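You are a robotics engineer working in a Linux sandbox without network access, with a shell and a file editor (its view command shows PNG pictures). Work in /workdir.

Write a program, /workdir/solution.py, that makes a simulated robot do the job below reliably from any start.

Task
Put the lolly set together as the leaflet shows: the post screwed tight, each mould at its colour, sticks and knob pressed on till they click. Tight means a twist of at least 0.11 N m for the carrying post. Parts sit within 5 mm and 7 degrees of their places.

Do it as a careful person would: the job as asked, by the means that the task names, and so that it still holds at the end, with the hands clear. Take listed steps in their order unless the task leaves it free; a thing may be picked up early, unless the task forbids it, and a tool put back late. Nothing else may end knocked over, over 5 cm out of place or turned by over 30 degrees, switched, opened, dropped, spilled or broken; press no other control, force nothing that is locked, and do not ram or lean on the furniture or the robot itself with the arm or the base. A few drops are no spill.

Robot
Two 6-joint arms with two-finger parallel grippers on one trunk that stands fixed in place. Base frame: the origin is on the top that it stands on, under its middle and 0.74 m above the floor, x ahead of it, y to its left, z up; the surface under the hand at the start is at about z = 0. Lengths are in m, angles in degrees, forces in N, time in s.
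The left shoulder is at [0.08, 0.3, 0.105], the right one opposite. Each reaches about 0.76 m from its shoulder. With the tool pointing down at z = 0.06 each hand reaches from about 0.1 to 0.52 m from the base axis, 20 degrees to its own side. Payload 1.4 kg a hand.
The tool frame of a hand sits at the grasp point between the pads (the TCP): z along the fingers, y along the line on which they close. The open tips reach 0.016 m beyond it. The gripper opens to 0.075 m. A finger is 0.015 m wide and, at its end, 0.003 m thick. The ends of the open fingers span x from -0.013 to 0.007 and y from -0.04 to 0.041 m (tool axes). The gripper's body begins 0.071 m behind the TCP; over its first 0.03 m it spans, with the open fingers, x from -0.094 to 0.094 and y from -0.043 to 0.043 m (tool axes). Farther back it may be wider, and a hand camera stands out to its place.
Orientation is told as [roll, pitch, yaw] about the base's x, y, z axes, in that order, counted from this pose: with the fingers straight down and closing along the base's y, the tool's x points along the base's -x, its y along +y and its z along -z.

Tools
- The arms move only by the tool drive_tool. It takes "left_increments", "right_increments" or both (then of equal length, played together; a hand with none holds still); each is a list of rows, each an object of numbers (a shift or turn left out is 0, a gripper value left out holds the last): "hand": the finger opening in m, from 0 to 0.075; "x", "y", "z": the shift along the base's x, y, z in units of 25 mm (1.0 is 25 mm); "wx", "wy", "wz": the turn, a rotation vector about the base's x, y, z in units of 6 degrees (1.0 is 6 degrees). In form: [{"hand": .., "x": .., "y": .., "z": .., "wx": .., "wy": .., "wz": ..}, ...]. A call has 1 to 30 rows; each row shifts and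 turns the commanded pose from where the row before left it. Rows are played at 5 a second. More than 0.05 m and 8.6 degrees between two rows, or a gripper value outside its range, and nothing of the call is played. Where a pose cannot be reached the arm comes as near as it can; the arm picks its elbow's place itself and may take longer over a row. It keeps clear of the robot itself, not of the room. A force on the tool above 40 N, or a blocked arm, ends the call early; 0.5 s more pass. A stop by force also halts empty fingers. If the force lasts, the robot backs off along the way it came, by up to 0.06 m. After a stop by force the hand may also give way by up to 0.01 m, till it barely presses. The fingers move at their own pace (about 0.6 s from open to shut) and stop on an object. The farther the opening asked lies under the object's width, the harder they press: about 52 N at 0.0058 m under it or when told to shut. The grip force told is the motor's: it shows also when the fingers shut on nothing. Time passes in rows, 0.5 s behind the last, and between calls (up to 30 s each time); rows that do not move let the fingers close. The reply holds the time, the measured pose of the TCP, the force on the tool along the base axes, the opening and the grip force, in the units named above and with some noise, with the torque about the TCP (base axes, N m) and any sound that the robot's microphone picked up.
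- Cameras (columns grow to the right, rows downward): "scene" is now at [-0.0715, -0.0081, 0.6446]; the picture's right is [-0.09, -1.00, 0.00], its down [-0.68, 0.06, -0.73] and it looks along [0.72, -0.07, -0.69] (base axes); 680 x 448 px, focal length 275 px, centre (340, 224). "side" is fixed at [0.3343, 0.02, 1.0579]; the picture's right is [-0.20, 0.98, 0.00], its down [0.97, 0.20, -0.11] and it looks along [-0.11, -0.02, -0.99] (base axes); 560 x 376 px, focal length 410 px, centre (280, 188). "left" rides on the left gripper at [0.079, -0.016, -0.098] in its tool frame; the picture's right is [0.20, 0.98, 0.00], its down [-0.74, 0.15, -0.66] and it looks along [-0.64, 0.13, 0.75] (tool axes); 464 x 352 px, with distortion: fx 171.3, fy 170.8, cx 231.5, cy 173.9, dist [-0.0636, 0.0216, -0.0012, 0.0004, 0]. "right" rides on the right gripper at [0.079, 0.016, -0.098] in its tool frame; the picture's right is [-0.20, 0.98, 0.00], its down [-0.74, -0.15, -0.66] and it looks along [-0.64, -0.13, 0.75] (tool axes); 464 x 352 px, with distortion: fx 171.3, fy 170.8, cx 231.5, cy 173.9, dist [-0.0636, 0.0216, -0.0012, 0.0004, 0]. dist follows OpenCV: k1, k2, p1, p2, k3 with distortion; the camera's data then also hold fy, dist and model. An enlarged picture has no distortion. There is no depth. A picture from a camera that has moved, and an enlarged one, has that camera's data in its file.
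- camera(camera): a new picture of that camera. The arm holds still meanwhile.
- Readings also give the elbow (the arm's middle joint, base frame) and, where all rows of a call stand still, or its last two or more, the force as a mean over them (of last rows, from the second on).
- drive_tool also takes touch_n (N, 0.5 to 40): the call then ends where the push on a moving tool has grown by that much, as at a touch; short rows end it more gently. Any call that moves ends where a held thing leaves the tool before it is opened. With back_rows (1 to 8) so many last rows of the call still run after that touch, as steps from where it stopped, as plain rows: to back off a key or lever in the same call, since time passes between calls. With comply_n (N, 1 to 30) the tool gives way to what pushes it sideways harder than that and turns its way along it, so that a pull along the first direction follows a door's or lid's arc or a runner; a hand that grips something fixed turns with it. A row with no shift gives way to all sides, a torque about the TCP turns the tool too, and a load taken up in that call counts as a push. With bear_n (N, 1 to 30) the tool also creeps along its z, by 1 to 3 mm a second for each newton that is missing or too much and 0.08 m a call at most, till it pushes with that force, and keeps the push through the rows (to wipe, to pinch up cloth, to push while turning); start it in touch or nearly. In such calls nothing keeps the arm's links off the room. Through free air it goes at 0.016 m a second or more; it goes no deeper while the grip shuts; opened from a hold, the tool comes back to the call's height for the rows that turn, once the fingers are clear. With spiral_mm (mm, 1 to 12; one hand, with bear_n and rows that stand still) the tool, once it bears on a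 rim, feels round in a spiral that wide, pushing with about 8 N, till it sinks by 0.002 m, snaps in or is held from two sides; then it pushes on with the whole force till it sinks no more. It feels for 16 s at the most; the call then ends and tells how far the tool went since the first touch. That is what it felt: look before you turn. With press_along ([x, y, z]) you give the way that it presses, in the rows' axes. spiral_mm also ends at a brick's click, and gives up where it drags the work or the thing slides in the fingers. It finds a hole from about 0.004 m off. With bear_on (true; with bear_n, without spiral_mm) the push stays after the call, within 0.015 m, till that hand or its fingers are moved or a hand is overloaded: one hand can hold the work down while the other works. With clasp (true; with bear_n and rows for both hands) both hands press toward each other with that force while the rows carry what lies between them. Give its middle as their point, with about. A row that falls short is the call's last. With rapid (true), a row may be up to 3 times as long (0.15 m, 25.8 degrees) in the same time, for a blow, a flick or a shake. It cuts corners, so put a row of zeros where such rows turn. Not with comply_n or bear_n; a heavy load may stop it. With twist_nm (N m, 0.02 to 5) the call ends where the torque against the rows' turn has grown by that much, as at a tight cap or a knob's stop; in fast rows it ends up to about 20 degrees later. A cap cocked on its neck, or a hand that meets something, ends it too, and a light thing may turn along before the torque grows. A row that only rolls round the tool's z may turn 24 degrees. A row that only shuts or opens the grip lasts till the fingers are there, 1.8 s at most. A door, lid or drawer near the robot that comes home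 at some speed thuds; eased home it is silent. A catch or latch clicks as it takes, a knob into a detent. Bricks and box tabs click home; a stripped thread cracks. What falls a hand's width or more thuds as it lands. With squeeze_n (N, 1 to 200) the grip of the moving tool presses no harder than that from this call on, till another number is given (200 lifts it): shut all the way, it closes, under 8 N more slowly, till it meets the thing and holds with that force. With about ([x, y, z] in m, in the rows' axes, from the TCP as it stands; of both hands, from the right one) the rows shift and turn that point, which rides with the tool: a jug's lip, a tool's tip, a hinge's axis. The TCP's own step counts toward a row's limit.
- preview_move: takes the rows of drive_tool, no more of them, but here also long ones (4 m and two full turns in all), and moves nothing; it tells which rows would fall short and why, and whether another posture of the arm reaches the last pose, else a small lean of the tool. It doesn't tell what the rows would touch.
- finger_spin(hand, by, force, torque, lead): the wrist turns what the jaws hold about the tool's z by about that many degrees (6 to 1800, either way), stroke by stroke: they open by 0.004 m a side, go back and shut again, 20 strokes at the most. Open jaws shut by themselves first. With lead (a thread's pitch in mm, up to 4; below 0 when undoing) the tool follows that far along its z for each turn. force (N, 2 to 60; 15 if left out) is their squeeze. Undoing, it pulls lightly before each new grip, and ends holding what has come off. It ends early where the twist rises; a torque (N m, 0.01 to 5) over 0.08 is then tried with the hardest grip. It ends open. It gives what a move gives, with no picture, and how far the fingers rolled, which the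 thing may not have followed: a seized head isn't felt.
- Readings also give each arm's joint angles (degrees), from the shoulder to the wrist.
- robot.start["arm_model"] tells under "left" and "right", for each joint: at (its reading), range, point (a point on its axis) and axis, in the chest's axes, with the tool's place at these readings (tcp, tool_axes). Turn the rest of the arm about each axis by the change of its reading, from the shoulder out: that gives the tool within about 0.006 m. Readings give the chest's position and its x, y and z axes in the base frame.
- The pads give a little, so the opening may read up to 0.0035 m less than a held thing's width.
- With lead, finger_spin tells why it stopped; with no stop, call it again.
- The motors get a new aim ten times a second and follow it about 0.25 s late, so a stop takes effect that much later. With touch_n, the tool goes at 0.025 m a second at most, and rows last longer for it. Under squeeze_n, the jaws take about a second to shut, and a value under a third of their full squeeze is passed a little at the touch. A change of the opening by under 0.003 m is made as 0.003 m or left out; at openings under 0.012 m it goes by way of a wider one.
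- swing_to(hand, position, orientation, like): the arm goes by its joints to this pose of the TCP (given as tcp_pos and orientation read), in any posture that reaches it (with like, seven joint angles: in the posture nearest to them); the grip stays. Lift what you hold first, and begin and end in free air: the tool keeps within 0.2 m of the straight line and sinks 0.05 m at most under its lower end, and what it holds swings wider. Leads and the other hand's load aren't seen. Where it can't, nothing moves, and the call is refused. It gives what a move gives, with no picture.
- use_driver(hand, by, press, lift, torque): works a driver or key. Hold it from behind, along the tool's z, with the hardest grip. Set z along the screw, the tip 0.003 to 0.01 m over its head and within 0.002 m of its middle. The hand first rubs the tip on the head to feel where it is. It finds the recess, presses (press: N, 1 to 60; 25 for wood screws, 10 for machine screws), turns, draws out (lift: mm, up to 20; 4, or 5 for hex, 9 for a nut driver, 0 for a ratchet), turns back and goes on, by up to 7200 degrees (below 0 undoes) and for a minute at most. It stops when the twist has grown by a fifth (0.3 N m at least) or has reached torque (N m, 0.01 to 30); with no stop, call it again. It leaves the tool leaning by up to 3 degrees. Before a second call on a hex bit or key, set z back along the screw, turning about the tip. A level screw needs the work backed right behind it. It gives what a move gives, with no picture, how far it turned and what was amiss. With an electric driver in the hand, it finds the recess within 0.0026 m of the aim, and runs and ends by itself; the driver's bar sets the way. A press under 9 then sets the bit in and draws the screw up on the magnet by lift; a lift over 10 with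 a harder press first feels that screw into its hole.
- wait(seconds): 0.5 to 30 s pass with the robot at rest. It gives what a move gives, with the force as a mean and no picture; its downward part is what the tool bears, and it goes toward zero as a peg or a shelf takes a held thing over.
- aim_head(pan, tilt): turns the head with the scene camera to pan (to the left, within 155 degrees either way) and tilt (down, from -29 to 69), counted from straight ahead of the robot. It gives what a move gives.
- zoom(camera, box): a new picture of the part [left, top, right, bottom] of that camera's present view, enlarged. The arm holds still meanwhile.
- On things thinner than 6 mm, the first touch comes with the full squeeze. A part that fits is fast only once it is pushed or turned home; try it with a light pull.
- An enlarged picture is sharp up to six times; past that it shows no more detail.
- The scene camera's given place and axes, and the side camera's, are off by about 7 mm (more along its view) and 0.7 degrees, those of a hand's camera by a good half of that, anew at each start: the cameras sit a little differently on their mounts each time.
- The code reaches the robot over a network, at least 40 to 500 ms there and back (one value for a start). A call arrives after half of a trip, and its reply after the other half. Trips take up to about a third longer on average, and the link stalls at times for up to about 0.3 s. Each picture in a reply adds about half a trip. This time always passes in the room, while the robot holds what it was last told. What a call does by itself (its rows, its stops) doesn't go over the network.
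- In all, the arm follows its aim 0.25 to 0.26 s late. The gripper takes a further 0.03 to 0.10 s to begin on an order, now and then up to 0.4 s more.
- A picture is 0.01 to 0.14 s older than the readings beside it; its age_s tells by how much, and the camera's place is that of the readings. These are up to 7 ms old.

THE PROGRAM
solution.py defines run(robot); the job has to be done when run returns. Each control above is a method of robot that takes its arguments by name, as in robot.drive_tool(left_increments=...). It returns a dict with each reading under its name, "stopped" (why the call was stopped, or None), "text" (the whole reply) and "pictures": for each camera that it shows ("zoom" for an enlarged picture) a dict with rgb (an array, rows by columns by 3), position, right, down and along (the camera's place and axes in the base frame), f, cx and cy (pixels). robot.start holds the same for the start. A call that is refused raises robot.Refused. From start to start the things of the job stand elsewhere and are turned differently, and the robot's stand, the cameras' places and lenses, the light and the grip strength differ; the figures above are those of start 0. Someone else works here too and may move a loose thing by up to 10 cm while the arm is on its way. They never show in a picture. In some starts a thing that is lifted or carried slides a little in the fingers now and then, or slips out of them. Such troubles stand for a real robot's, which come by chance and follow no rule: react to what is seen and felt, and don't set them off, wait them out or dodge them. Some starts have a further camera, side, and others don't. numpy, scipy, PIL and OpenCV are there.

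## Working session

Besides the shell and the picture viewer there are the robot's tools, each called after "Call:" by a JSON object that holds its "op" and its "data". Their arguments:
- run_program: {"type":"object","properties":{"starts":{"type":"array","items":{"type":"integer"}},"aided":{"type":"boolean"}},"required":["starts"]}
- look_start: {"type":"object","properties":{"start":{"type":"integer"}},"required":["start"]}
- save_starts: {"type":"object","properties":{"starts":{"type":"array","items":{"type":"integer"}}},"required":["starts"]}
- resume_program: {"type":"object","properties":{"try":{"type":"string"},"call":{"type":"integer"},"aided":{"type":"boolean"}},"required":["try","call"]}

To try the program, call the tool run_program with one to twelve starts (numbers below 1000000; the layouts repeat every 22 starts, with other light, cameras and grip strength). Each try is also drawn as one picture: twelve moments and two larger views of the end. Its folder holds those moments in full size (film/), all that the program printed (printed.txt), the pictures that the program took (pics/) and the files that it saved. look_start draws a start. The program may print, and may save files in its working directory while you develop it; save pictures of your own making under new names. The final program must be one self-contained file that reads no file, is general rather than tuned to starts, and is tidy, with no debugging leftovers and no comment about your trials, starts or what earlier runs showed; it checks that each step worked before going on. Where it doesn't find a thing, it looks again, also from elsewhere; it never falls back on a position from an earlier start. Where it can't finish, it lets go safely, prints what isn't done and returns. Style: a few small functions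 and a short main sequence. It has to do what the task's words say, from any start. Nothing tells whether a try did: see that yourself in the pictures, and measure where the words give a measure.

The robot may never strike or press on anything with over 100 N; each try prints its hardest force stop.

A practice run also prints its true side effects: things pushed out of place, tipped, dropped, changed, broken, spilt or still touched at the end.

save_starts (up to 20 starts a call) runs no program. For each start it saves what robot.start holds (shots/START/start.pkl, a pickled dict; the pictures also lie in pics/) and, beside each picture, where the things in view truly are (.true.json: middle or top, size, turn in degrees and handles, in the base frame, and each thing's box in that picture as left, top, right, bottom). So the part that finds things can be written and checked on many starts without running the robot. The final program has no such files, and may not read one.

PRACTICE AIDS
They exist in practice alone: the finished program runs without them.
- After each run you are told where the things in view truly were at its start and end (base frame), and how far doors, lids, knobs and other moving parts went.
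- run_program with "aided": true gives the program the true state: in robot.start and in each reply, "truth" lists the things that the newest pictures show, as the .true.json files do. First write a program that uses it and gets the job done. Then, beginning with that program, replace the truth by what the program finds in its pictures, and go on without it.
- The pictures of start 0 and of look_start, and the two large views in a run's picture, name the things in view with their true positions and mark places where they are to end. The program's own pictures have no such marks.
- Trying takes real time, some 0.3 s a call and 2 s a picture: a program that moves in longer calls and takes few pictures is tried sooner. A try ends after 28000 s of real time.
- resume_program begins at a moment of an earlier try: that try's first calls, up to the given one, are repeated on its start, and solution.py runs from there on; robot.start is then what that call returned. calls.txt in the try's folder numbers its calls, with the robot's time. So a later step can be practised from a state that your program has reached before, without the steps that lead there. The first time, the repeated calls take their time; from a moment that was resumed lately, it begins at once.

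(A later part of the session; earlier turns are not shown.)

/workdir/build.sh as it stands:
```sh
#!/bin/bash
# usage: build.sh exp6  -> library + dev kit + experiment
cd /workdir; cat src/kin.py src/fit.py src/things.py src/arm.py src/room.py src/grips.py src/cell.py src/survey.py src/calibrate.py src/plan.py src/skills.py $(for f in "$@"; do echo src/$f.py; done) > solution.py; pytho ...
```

```bash
cd /workdir && grep -n "TROUBLE" runs/029_start*/log.txt | cut -c1-170
```

```text
runs/029_start221/log.txt:429:1435.9 #595 TROUBLE in let_go the orange stick is not where it was
runs/029_start221/log.txt:490:1644.0 #717 TROUBLE in best_detour there is no way to take the orange mould anywhere
runs/029_start221/log.txt:547:1836.2 #799 TROUBLE in take the orange mould is not where it was
runs/029_start221/log.txt:574:1903.4 #838 TROUBLE in best_detour there is no way to take the orange mould anywhere
runs/029_start221/log.txt:603:1985.1 #877 TROUBLE in best_detour there is no way to take the orange mould anywhere
runs/029_start221/log.txt:632:2065.5 #917 TROUBLE in best_detour there is no way to take the orange mould anywhere
runs/029_start221/log.txt:666:2164.5 #960 TROUBLE in take the orange mould is not where it was
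runs/029_start221/log.txt:694:2228.0 #998 TROUBLE in best_detour there is no way to take the orange mould anywhere
runs/029_start221/log.txt:723:2309.0 #1037 TROUBLE in best_detour there is no way to take the orange mould anywhere
runs/029_start221/log.txt:755:2398.5 #1079 TROUBLE in take the orange mould is not where it was
runs/029_start221/log.txt:783:2466.1 #1119 TROUBLE in best_detour there is no way to take the orange mould anywhere
runs/029_start221/log.txt:812:2548.3 #1158 TROUBLE in best_detour there is no way to take the orange mould anywhere
runs/029_start221/log.txt:841:2624.4 #1197 TROUBLE in best_detour there is no way to take the orange mould anywhere
runs/029_start221/log.txt:870:2702.5 #1236 TROUBLE in best_detour there is no way to take the orange mould anywhere
runs/029_start221/log.txt:899:2779.4 #1275 TROUBLE in best_detour there is no way to take the orange mould anywhere
runs/029_start221/log.txt:931:2876.1 #1318 TROUBLE in take the orange mould is not where it was
runs/029_start221/log.txt:964:2977.1 #1363 TROUBLE in take the orange mould is not where it was
runs/029_start221/log.txt:992:3046.8 #1402 TROUBLE in best_detour there is no way to take the orange mould anywhere
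runs/029_start221/log.txt:1021:3131.9 #1442 TROUBLE in best_detour there is no way to take the orange mould anywhere
runs/029_start221/log.txt:1050:3212.9 #1481 TROUBLE in best_detour there is no way to take the orange mould anywhere
runs/029_start222/log.txt:696:1857.3 #855 TROUBLE in lower the purple stick has slid in the fingers
runs/029_start222/log.txt:868:2274.3 #1029 TROUBLE in let_go the purple stick is not where it was
runs/029_start222/log.txt:994:2666.8 #1216 TROUBLE in look_around the purple stick is nowhere to be seen
runs/029_start222/log.txt:1029:2778.4 #1298 TROUBLE in look_around the purple stick is nowhere to be seen
runs/029_start222/log.txt:1095:3004.3 #1450 TROUBLE in take the purple mould is not where it was
runs/029_start222/log.txt:1144:3134.3 #1543 TROUBLE in best_detour there is no way to take the purple mould anywhere
runs/029_start222/log.txt:1159:3146.3 #1549 TROUBLE in best_detour there is no way to take the purple mould anywhere
runs/029_start222/log.txt:1172:3146.3 #1552 TROUBLE in best_detour there is no way to take the purple mould anywhere
runs/029_start222/log.txt:1185:3146.3 #1555 TROUBLE in best_detour there is no way to take the purple mould anywhere
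runs/029_start222/log.txt:1198:3146.3 #1558 TROUBLE in best_detour there is no way to take the purple mould anywhere
runs/029_start222/log.txt:1211:3146.3 #1561 TROUBLE in best_detour there is no way to take the purple mould anywhere
runs/029_start222/log.txt:1224:3146.3 #1564 TROUBLE in best_detour there is no way to take the purple mould anywhere
runs/029_start222/log.txt:1237:3146.3 #1567 TROUBLE in best_detour there is no way to take the purple mould anywhere
runs/029_start222/log.txt:1250:3146.3 #1570 TROUBLE in best_detour there is no way to take the purple mould anywhere
runs/029_start222/log.txt:1263:3146.3 #1573 TROUBLE in best_detour there is no way to take the purple mould anywhere
runs/029_start222/log.txt:1276:3146.3 #1576 TROUBLE in best_detour there is no way to take the purple mould anywhere
runs/029_start222/log.txt:1289:3146.3 #1579 TROUBLE in best_detour there is no way to take the purple mould anywhere
runs/029_start222/log.txt:1302:3146.3 #1582 TROUBLE in best_detour there is no way to take the purple mould anywhere
runs/029_start223/log.txt:452:1387.9 #601 TROUBLE in lower the yellow stick has slid in the fingers
runs/029_start223/log.txt:639:1912.3 #801 TROUBLE in let_go the yellow mould is not where it was
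runs/029_start223/log.txt:801:2316.1 #967 TROUBLE in lower the yellow stick has slid in the fingers
runs/029_start223/log.txt:877:2594.8 #1127 TROUBLE in look_around the yellow stick is nowhere to be seen
runs/029_start223/log.txt:909:2713.4 #1194 TROUBLE in look_around the yellow stick is nowhere to be seen
runs/029_start223/log.txt:940:2832.2 #1261 TROUBLE in look_around the yellow stick is nowhere to be seen
runs/029_start223/log.txt:1044:3107.4 #1378 TROUBLE in take the fingers missed the yellow mould
runs/029_start223/log.txt:1073:3185.2 #1410 TROUBLE in insert the yellow mould has shifted in the fingers
runs/029_start223/log.txt:1091:3225.4 #1429 TROUBLE in insert the yellow mould has shifted in the fingers
runs/029_start223/log.txt:1107:3261.8 #1447 TROUBLE in insert the yellow mould has shifted in the fingers
runs/029_start223/log.txt:1123:3296.9 #1464 TROUBLE in insert the yellow mould has shifted in the fingers
runs/029_start223/log.txt:1139:3333.8 #1481 TROUBLE in insert the yellow mould has shifted in the fingers
runs/029_start223/log.txt:1155:3370.9 #1498 TROUBLE in insert the yellow mould has shifted in the fingers
runs/029_start223/log.txt:1171:3408.9 #1516 TROUBLE in insert the yellow mould has shifted in the fingers
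runs/029_start223/log.txt:1187:3448.0 #1534 TROUBLE in insert the yellow mould has shifted in the fingers
runs/029_start223/log.txt:1203:3485.2 #1552 TROUBLE in insert the yellow mould has shifted in the fingers
runs/029_start223/log.txt:1219:3529.4 #1572 TROUBLE in insert the yellow mould has shifted in the fingers
runs/029_start223/log.txt:1235:3571.5 #1591 TROUBLE in insert the yellow mould has shifted in the fingers
runs/029_start224/log.txt:207: 710.4 #330 TROUBLE in let_go the knob is not where it was
runs/029_start224/log.txt:420:1281.7 #562 TROUBLE in let_go the yellow stick is not where it was
runs/029_start224/log.txt:596:1806.4 #766 TROUBLE in lower the purple mould has slid in the fingers
runs/029_start224/log.txt:628:1878.1 #795 TROUBLE in let_go the purple mould is not where it was
runs/029_start224/log.txt:762:2237.8 #947 TROUBLE in lower the purple mould does not come down where it should
runs/029_start224/log.txt:854:2486.4 #1052 TROUBLE in lower the purple mould does not come down where it should
runs/029_start224/log.txt:947:2719.9 #1152 TROUBLE in lower the purple mould does not come down where it should
runs/029_start224/log.txt:1042:2967.2 #1257 TROUBLE in lower the purple mould does not come down where it should
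runs/029_start224/log.txt:1136:3214.9 #1362 TROUBLE in lower the purple mould does not come down where it should
runs/029_start224/log.txt:1227:3437.4 #1458 TROUBLE in lower the purple mould does not come down where it should
runs/029_start224/log.txt:1323:3695.7 #1567 TROUBLE in lower the purple mould does not come down where it should
runs/029_start224/log.txt:1420:3939.8 #1671 TROUBLE in lower the purple mould does not come down where it should
runs/029_start224/log.txt:1515:4185.2 #1775 TROUBLE in lower the purple mould does not come down where it should
runs/029_start224/log.txt:1612:4432.6 #1880 TROUBLE in lower the purple mould does not come down where it should
runs/029_start224/log.txt:1708:4693.8 #1990 TROUBLE in lower the purple mould does not come down where it should
runs/029_start224/log.txt:1802:4930.3 #2091 TROUBLE in lower the purple mould does not come down where it should
runs/029_start224/log.txt:1895:5158.2 #2189 TROUBLE in lower the purple mould does not come down where it should
runs/029_start224/log.txt:1990:5393.6 #2290 TROUBLE in lower the purple mould does not come down where it should
runs/029_start224/log.txt:2088:5661.6 #2402 TROUBLE in lower the purple mould does not come down where it should
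runs/029_start224/log.txt:2182:5893.4 #2501 TROUBLE in lower the purple mould does not come down where it should
runs/029_start227/log.txt:455:1317.1 #602 TROUBLE in lower the yellow stick has slid in the fingers
runs/029_start227/log.txt:473:1344.5 #617 TROUBLE in set_down the right arm does not get where it should
runs/029_start227/log.txt:499:1353.9 #635 TROUBLE in best_detour there is no way to take the yellow stick anywhere
runs/029_start227/log.txt:514:1373.6 #643 TROUBLE in best_detour there is no way to take the yellow stick anywhere
runs/029_start227/log.txt:528:1384.0 #650 TROUBLE in best_detour there is no way to take the yellow stick anywhere
runs/029_start227/log.txt:542:1393.8 #657 TROUBLE in best_detour there is no way to take the yellow stick anywhere
runs/029_start227/log.txt:556:1403.7 #664 TROUBLE in best_detour there is no way to take the yellow stick anywhere
runs/029_start227/log.txt:570:1413.5 #671 TROUBLE in best_detour there is no way to take the yellow stick anywhere
runs/029_start227/log.txt:584:1423.5 #678 TROUBLE in best_detour there is no way to take the yellow stick anywhere
runs/029_start227/log.txt:598:1433.5 #685 TROUBLE in best_detour there is no way to take the yellow stick anywhere
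runs/029_start227/log.txt:612:1443.3 #692 TROUBLE in best_detour there is no way to take the yellow stick anywhere
runs/029_start227/log.txt:626:1453.2 #699 TROUBLE in best_detour there is no way to take the yellow stick anywhere
runs/029_start227/log.txt:640:1463.0 #706 TROUBLE in best_detour there is no way to take the yellow stick anywhere
runs/029_start227/log.txt:654:1472.8 #713 TROUBLE in best_detour there is no way to take the yellow stick anywhere
runs/029_start227/log.txt:668:1482.6 #720 TROUBLE in best_detour there is no way to take the yellow stick anywhere
runs/029_start227/log.txt:682:1492.4 #727 TROUBLE in best_detour there is no way to take the yellow stick anywhere
runs/029_start227/log.txt:696:1502.5 #734 TROUBLE in best_detour there is no way to take the yellow stick anywhere
runs/029_start227/log.txt:711:1512.4 #741 TROUBLE in best_detour there is no way to take the yellow stick anywhere
runs/029_start227/log.txt:725:1522.2 #748 TROUBLE in best_detour there is no way to take the yellow stick anywhere
runs/029_start227/log.txt:739:1532.0 #755 TROUBLE in best_detour there is no way to take the yellow stick anywhere
runs/029_start227/log.txt:744:1539.5 #757 TROUBLE in lay_aside there is no room to lay the yellow stick aside
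runs/029_start228/log.txt:416:1313.6 #560 TROUBLE in lower the yellow stick has slid in the fingers
runs/029_start228/log.txt:430:1328.0 #571 TROUBLE in lay_aside there is no room to lay the yellow stick aside
runs/029_start228/log.txt:442:1341.7 #581 TROUBLE in lay_aside there is no room to lay the yellow stick aside
runs/029_start228/log.txt:454:1355.3 #591 TROUBLE in lay_aside there is no room to lay the yellow stick aside
runs/029_start228/log.txt:466:1368.8 #601 TROUBLE in lay_aside there is no room to lay the yellow stick aside
runs/029_start228/log.txt:478:1382.7 #611 TROUBLE in lay_aside there is no room to lay the yellow stick aside
runs/029_start228/log.txt:490:1396.1 #621 TROUBLE in lay_aside there is no room to lay the yellow stick aside
runs/029_start228/log.txt:502:1409.9 #631 TROUBLE in lay_aside there is no room to lay the yellow stick aside
runs/029_start228/log.txt:514:1423.5 #641 TROUBLE in lay_aside there is no room to lay the yellow stick aside
runs/029_start228/log.txt:526:1437.1 #651 TROUBLE in lay_aside there is no room to lay the yellow stick aside
runs/029_start228/log.txt:538:1450.8 #661 TROUBLE in lay_aside there is no room to lay the yellow stick aside
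runs/029_start228/log.txt:550:1464.5 #671 TROUBLE in lay_aside there is no room to lay the yellow stick aside
runs/029_start228/log.txt:565:1492.6 #684 TROUBLE in set_down the right arm does not get where it should
runs/029_start228/log.txt:592:1501.8 #712 TROUBLE in best_detour there is no way to take the yellow stick anywhere
runs/029_start228/log.txt:610:1538.1 #732 TROUBLE in best_detour there is no way to take the yellow stick anywhere
runs/029_start228/log.txt:627:1567.6 #751 TROUBLE in best_detour there is no way to take the yellow stick anywhere
runs/029_start228/log.txt:644:1595.9 #770 TROUBLE in best_detour there is no way to take the yellow stick anywhere
runs/029_start228/log.txt:661:1624.2 #789 TROUBLE in best_detour there is no way to take the yellow stick anywhere
runs/029_start228/log.txt:678:1651.9 #808 TROUBLE in best_detour there is no way to take the yellow stick anywhere
runs/029_start228/log.txt:695:1679.6 #827 TROUBLE in best_detour there is no way to take the yellow stick anywhere
runs/029_start228/log.txt:700:1706.0 #829 TROUBLE in lay_aside there is no room to lay the yellow stick aside
runs/029_start229/log.txt:452:1429.5 #595 TROUBLE in lower the yellow stick has slid in the fingers
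runs/029_start229/log.txt:469:1460.9 #610 TROUBLE in set_down the right arm does not get where it should
runs/029_start229/log.txt:482:1488.7 #624 TROUBLE in lay_aside the right arm does not get where it should
runs/029_start229/log.txt:571:1795.0 #770 TROUBLE in take the fingers missed the yellow mould
runs/029_start229/log.txt:591:1856.0 #793 TROUBLE in take the fingers missed the yellow mould
runs/029_start229/log.txt:611:1911.6 #815 TROUBLE in take the fingers missed the yellow mould
runs/029_start229/log.txt:740:2281.8 #970 TROUBLE in take the fingers missed the yellow mould
runs/029_start229/log.txt:779:2399.8 #1030 TROUBLE in take the yellow mould is not where it was
runs/029_start229/log.txt:851:2620.0 #1127 TROUBLE in take the fingers missed the yellow mould
runs/029_start229/log.txt:871:2680.3 #1149 TROUBLE in take the fingers missed the yellow mould
runs/029_start229/log.txt:891:2731.3 #1168 TROUBLE in take the fingers missed the yellow mould
runs/029_start229/log.txt:911:2778.9 #1186 TROUBLE in take the fingers missed the yellow mould
runs/029_start229/log.txt:931:2830.1 #1205 TROUBLE in take the fingers missed the yellow mould
runs/029_start229/log.txt:951:2877.5 #1223 TROUBLE in take the fingers missed the yellow mould
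runs/029_start229/log.txt:971:2934.8 #1244 TROUBLE in take the fingers missed the yellow mould
runs/029_start229/log.txt:1036:3121.3 #1312 TROUBLE in let_go the yellow mould is not where it was
runs/029_start229/log.txt:1088:3249.4 #1361 TROUBLE in set_down there is no free way for the right arm
runs/029_start229/log.txt:1127:3363.7 #1402 TROUBLE in take the fingers missed the yellow mould
runs/029_start230/log.txt:418:1377.5 #572 TROUBLE in lower the yellow stick has slid in the fingers
runs/029_start230/log.txt:474:1484.1 #623 TROUBLE in set_down there is no free way for the right arm
runs/029_start230/log.txt:587:1810.7 #741 TROUBLE in insert there is no free way for the right arm
runs/029_start230/log.txt:621:1907.1 #777 TROUBLE in lower the yellow stick has slid in the fingers
runs/029_start230/log.txt:833:2534.1 #1054 TROUBLE in take the right arm does not get where it should
runs/029_start230/log.txt:850:2552.1 #1065 TROUBLE in best_detour there is no way to take the yellow stick anywhere
runs/029_start230/log.txt:863:2552.1 #1068 TROUBLE in best_detour there is no way to take the yellow stick anywhere
runs/029_start230/log.txt:877:2552.1 #1071 TROUBLE in best_detour there is no way to take the yellow stick anywhere
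runs/029_start230/log.txt:891:2552.1 #1074 TROUBLE in best_detour there is no way to take the yellow stick anywhere
runs/029_start230/log.txt:905:2552.1 #1077 TROUBLE in best_detour there is no way to take the yellow stick anywhere
runs/029_start230/log.txt:919:2552.1 #1080 TROUBLE in best_detour there is no way to take the yellow stick anywhere
runs/029_start230/log.txt:933:2552.1 #1083 TROUBLE in best_detour there is no way to take the yellow stick anywhere
runs/029_start230/log.txt:947:2552.1 #1086 TROUBLE in best_detour there is no way to take the yellow stick anywhere
runs/029_start230/log.txt:961:2552.1 #1089 TROUBLE in best_detour there is no way to take the yellow stick anywhere
runs/029_start230/log.txt:975:2552.1 #1092 TROUBLE in best_detour there is no way to take the yellow stick anywhere
runs/029_start230/log.txt:989:2552.1 #1095 TROUBLE in best_detour there is no way to take the yellow stick anywhere
runs/029_start230/log.txt:1003:2552.1 #1098 TROUBLE in best_detour there is no way to take the yellow stick anywhere
runs/029_start231/log.txt:701:2382.3 #926 TROUBLE in lower the green mould has slid in the fingers
runs/029_start232/log.txt:521:1682.1 #695 TROUBLE in take the fingers missed the orange mould
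runs/029_start232/log.txt:577:1804.2 #746 TROUBLE in take the fingers missed the orange mould
runs/029_start232/log.txt:606:1859.0 #770 TROUBLE in deliver the stand has moved
runs/029_start232/log.txt:613:1869.0 #773 TROUBLE in get_bearings the left arm was held up: stopped in row 5 (left hand): the held thing left the tool; the commanded pose
runs/029_start232/log.txt:669:1999.3 #829 TROUBLE in take the fingers missed the orange mould
runs/029_start232/log.txt:723:2133.6 #882 TROUBLE in take the fingers missed the orange mould
runs/029_start232/log.txt:778:2262.1 #933 TROUBLE in take the fingers missed the orange mould
runs/029_start232/log.txt:833:2378.8 #982 TROUBLE in take the fingers missed the orange mould
runs/029_start232/log.txt:888:2507.9 #1032 TROUBLE in take the fingers missed the orange mould
runs/029_start232/log.txt:942:2632.8 #1082 TROUBLE in take the fingers missed the orange mould
runs/029_start232/log.txt:998:2741.6 #1128 TROUBLE in take the fingers missed the orange mould
runs/029_start232/log.txt:1073:2946.6 #1208 TROUBLE in take the fingers missed the orange mould
runs/029_start232/log.txt:1127:3068.9 #1258 TROUBLE in take the fingers missed the orange mould
runs/029_start232/log.txt:1182:3214.2 #1315 TROUBLE in set_down the orange mould has shifted in the fingers
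runs/029_start232/log.txt:1200:3241.1 #1327 TROUBLE in set_down the orange mould has shifted in the fingers
runs/029_start232/log.txt:1219:3273.6 #1340 TROUBLE in lower a pose is out of the left arm's reach
runs/029_start232/log.txt:1291:3501.9 #1448 TROUBLE in take the orange mould is not where it was
runs/029_start232/log.txt:1408:3880.1 #1620 TROUBLE in let_go the right arm was held up: stopped in row 1 (right hand): the force on the tool passed its limit at 43 N (th
runs/029_start236/log.txt:421:1371.2 #570 TROUBLE in lower the yellow stick has slid in the fingers
runs/029_start236/log.txt:436:1385.8 #581 TROUBLE in lay_aside there is no room to lay the yellow stick aside
runs/029_start236/log.txt:450:1400.3 #591 TROUBLE in lay_aside there is no room to lay the yellow stick aside
runs/029_start236/log.txt:466:1429.8 #604 TROUBLE in set_down the right arm does not get where it should
runs/029_start236/log.txt:480:1440.1 #614 TROUBLE in lay_aside there is no room to lay the yellow stick aside
runs/029_start236/log.txt:494:1453.9 #624 TROUBLE in lay_aside there is no room to lay the yellow stick aside
runs/029_start236/log.txt:508:1467.5 #634 TROUBLE in lay_aside there is no room to lay the yellow stick aside
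runs/029_start236/log.txt:522:1481.3 #644 TROUBLE in lay_aside there is no room to lay the yellow stick aside
runs/029_start236/log.txt:536:1495.1 #654 TROUBLE in lay_aside there is no room to lay the yellow stick aside
runs/029_start236/log.txt:550:1509.1 #664 TROUBLE in lay_aside there is no room to lay the yellow stick aside
runs/029_start236/log.txt:564:1523.0 #674 TROUBLE in lay_aside there is no room to lay the yellow stick aside
runs/029_start236/log.txt:578:1536.9 #684 TROUBLE in lay_aside there is no room to lay the yellow stick aside
runs/029_start236/log.txt:592:1550.7 #694 TROUBLE in lay_aside there is no room to lay the yellow stick aside
runs/029_start236/log.txt:606:1564.5 #704 TROUBLE in lay_aside there is no room to lay the yellow stick aside
runs/029_start236/log.txt:620:1578.5 #714 TROUBLE in lay_aside there is no room to lay the yellow stick aside
runs/029_start236/log.txt:634:1592.7 #724 TROUBLE in lay_aside there is no room to lay the yellow stick aside
runs/029_start236/log.txt:648:1606.6 #734 TROUBLE in lay_aside there is no room to lay the yellow stick aside
runs/029_start236/log.txt:662:1620.0 #744 TROUBLE in lay_aside there is no room to lay the yellow stick aside
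runs/029_start236/log.txt:676:1633.4 #754 TROUBLE in lay_aside there is no room to lay the yellow stick aside
runs/029_start236/log.txt:690:1647.0 #764 TROUBLE in lay_aside there is no room to lay the yellow stick aside
runs/029_start236/log.txt:695:1658.5 #766 TROUBLE in lay_aside there is no room to lay the yellow stick aside
runs/029_start238/log.txt:244: 800.7 #371 TROUBLE in carry_along the left arm was held up: stopped in row 10 (left hand): the held thing left the tool; the commanded pose
runs/029_start238/log.txt:720:2078.0 #895 TROUBLE in take there is no free way for the left arm
runs/029_start238/log.txt:897:2562.2 #1085 TROUBLE in lower the green stick has slid in the fingers
runs/029_start238/log.txt:920:2593.8 #1109 TROUBLE in set_down the right arm does not get where it should
runs/029_start238/log.txt:941:2620.4 #1133 TROUBLE in set_down the right arm does not get where it should
runs/029_start238/log.txt:961:2646.0 #1155 TROUBLE in set_down the right arm does not get where it should
runs/029_start238/log.txt:982:2675.1 #1180 TROUBLE in set_down the tall rack is not where it was
runs/029_start238/log.txt:1005:2706.2 #1207 TROUBLE in set_down the tall rack is not where it was
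runs/029_start238/log.txt:1027:2734.9 #1233 TROUBLE in set_down the tall rack is not where it was
runs/029_start238/log.txt:1049:2763.0 #1259 TROUBLE in set_down the tall rack is not where it was
runs/029_start238/log.txt:1071:2790.0 #1285 TROUBLE in set_down the tall rack is not where it was
runs/029_start238/log.txt:1093:2818.1 #1311 TROUBLE in set_down the tall rack is not where it was
runs/029_start238/log.txt:1115:2848.5 #1338 TROUBLE in set_down the tall rack is not where it was
runs/029_start238/log.txt:1137:2875.1 #1364 TROUBLE in set_down the tall rack is not where it was
runs/029_start238/log.txt:1159:2902.1 #1390 TROUBLE in set_down the tall rack is not where it was
runs/029_start238/log.txt:1181:2929.1 #1416 TROUBLE in set_down the tall rack is not where it was
runs/029_start238/log.txt:1202:2953.4 #1438 TROUBLE in set_down the tall rack is not where it was
runs/029_start238/log.txt:1221:2974.8 #1455 TROUBLE in set_down the tall rack is not where it was
runs/029_start238/log.txt:1240:2998.9 #1473 TROUBLE in set_down the tall rack is not where it was
runs/029_start238/log.txt:1259:3023.0 #1490 TROUBLE in set_down the tall rack is not where it was
```

```bash
cd /workdir && rm -rf src_v034 && cp -r src src_v034 && ./build.sh main devkit expkit
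```

```text
(no output)
```

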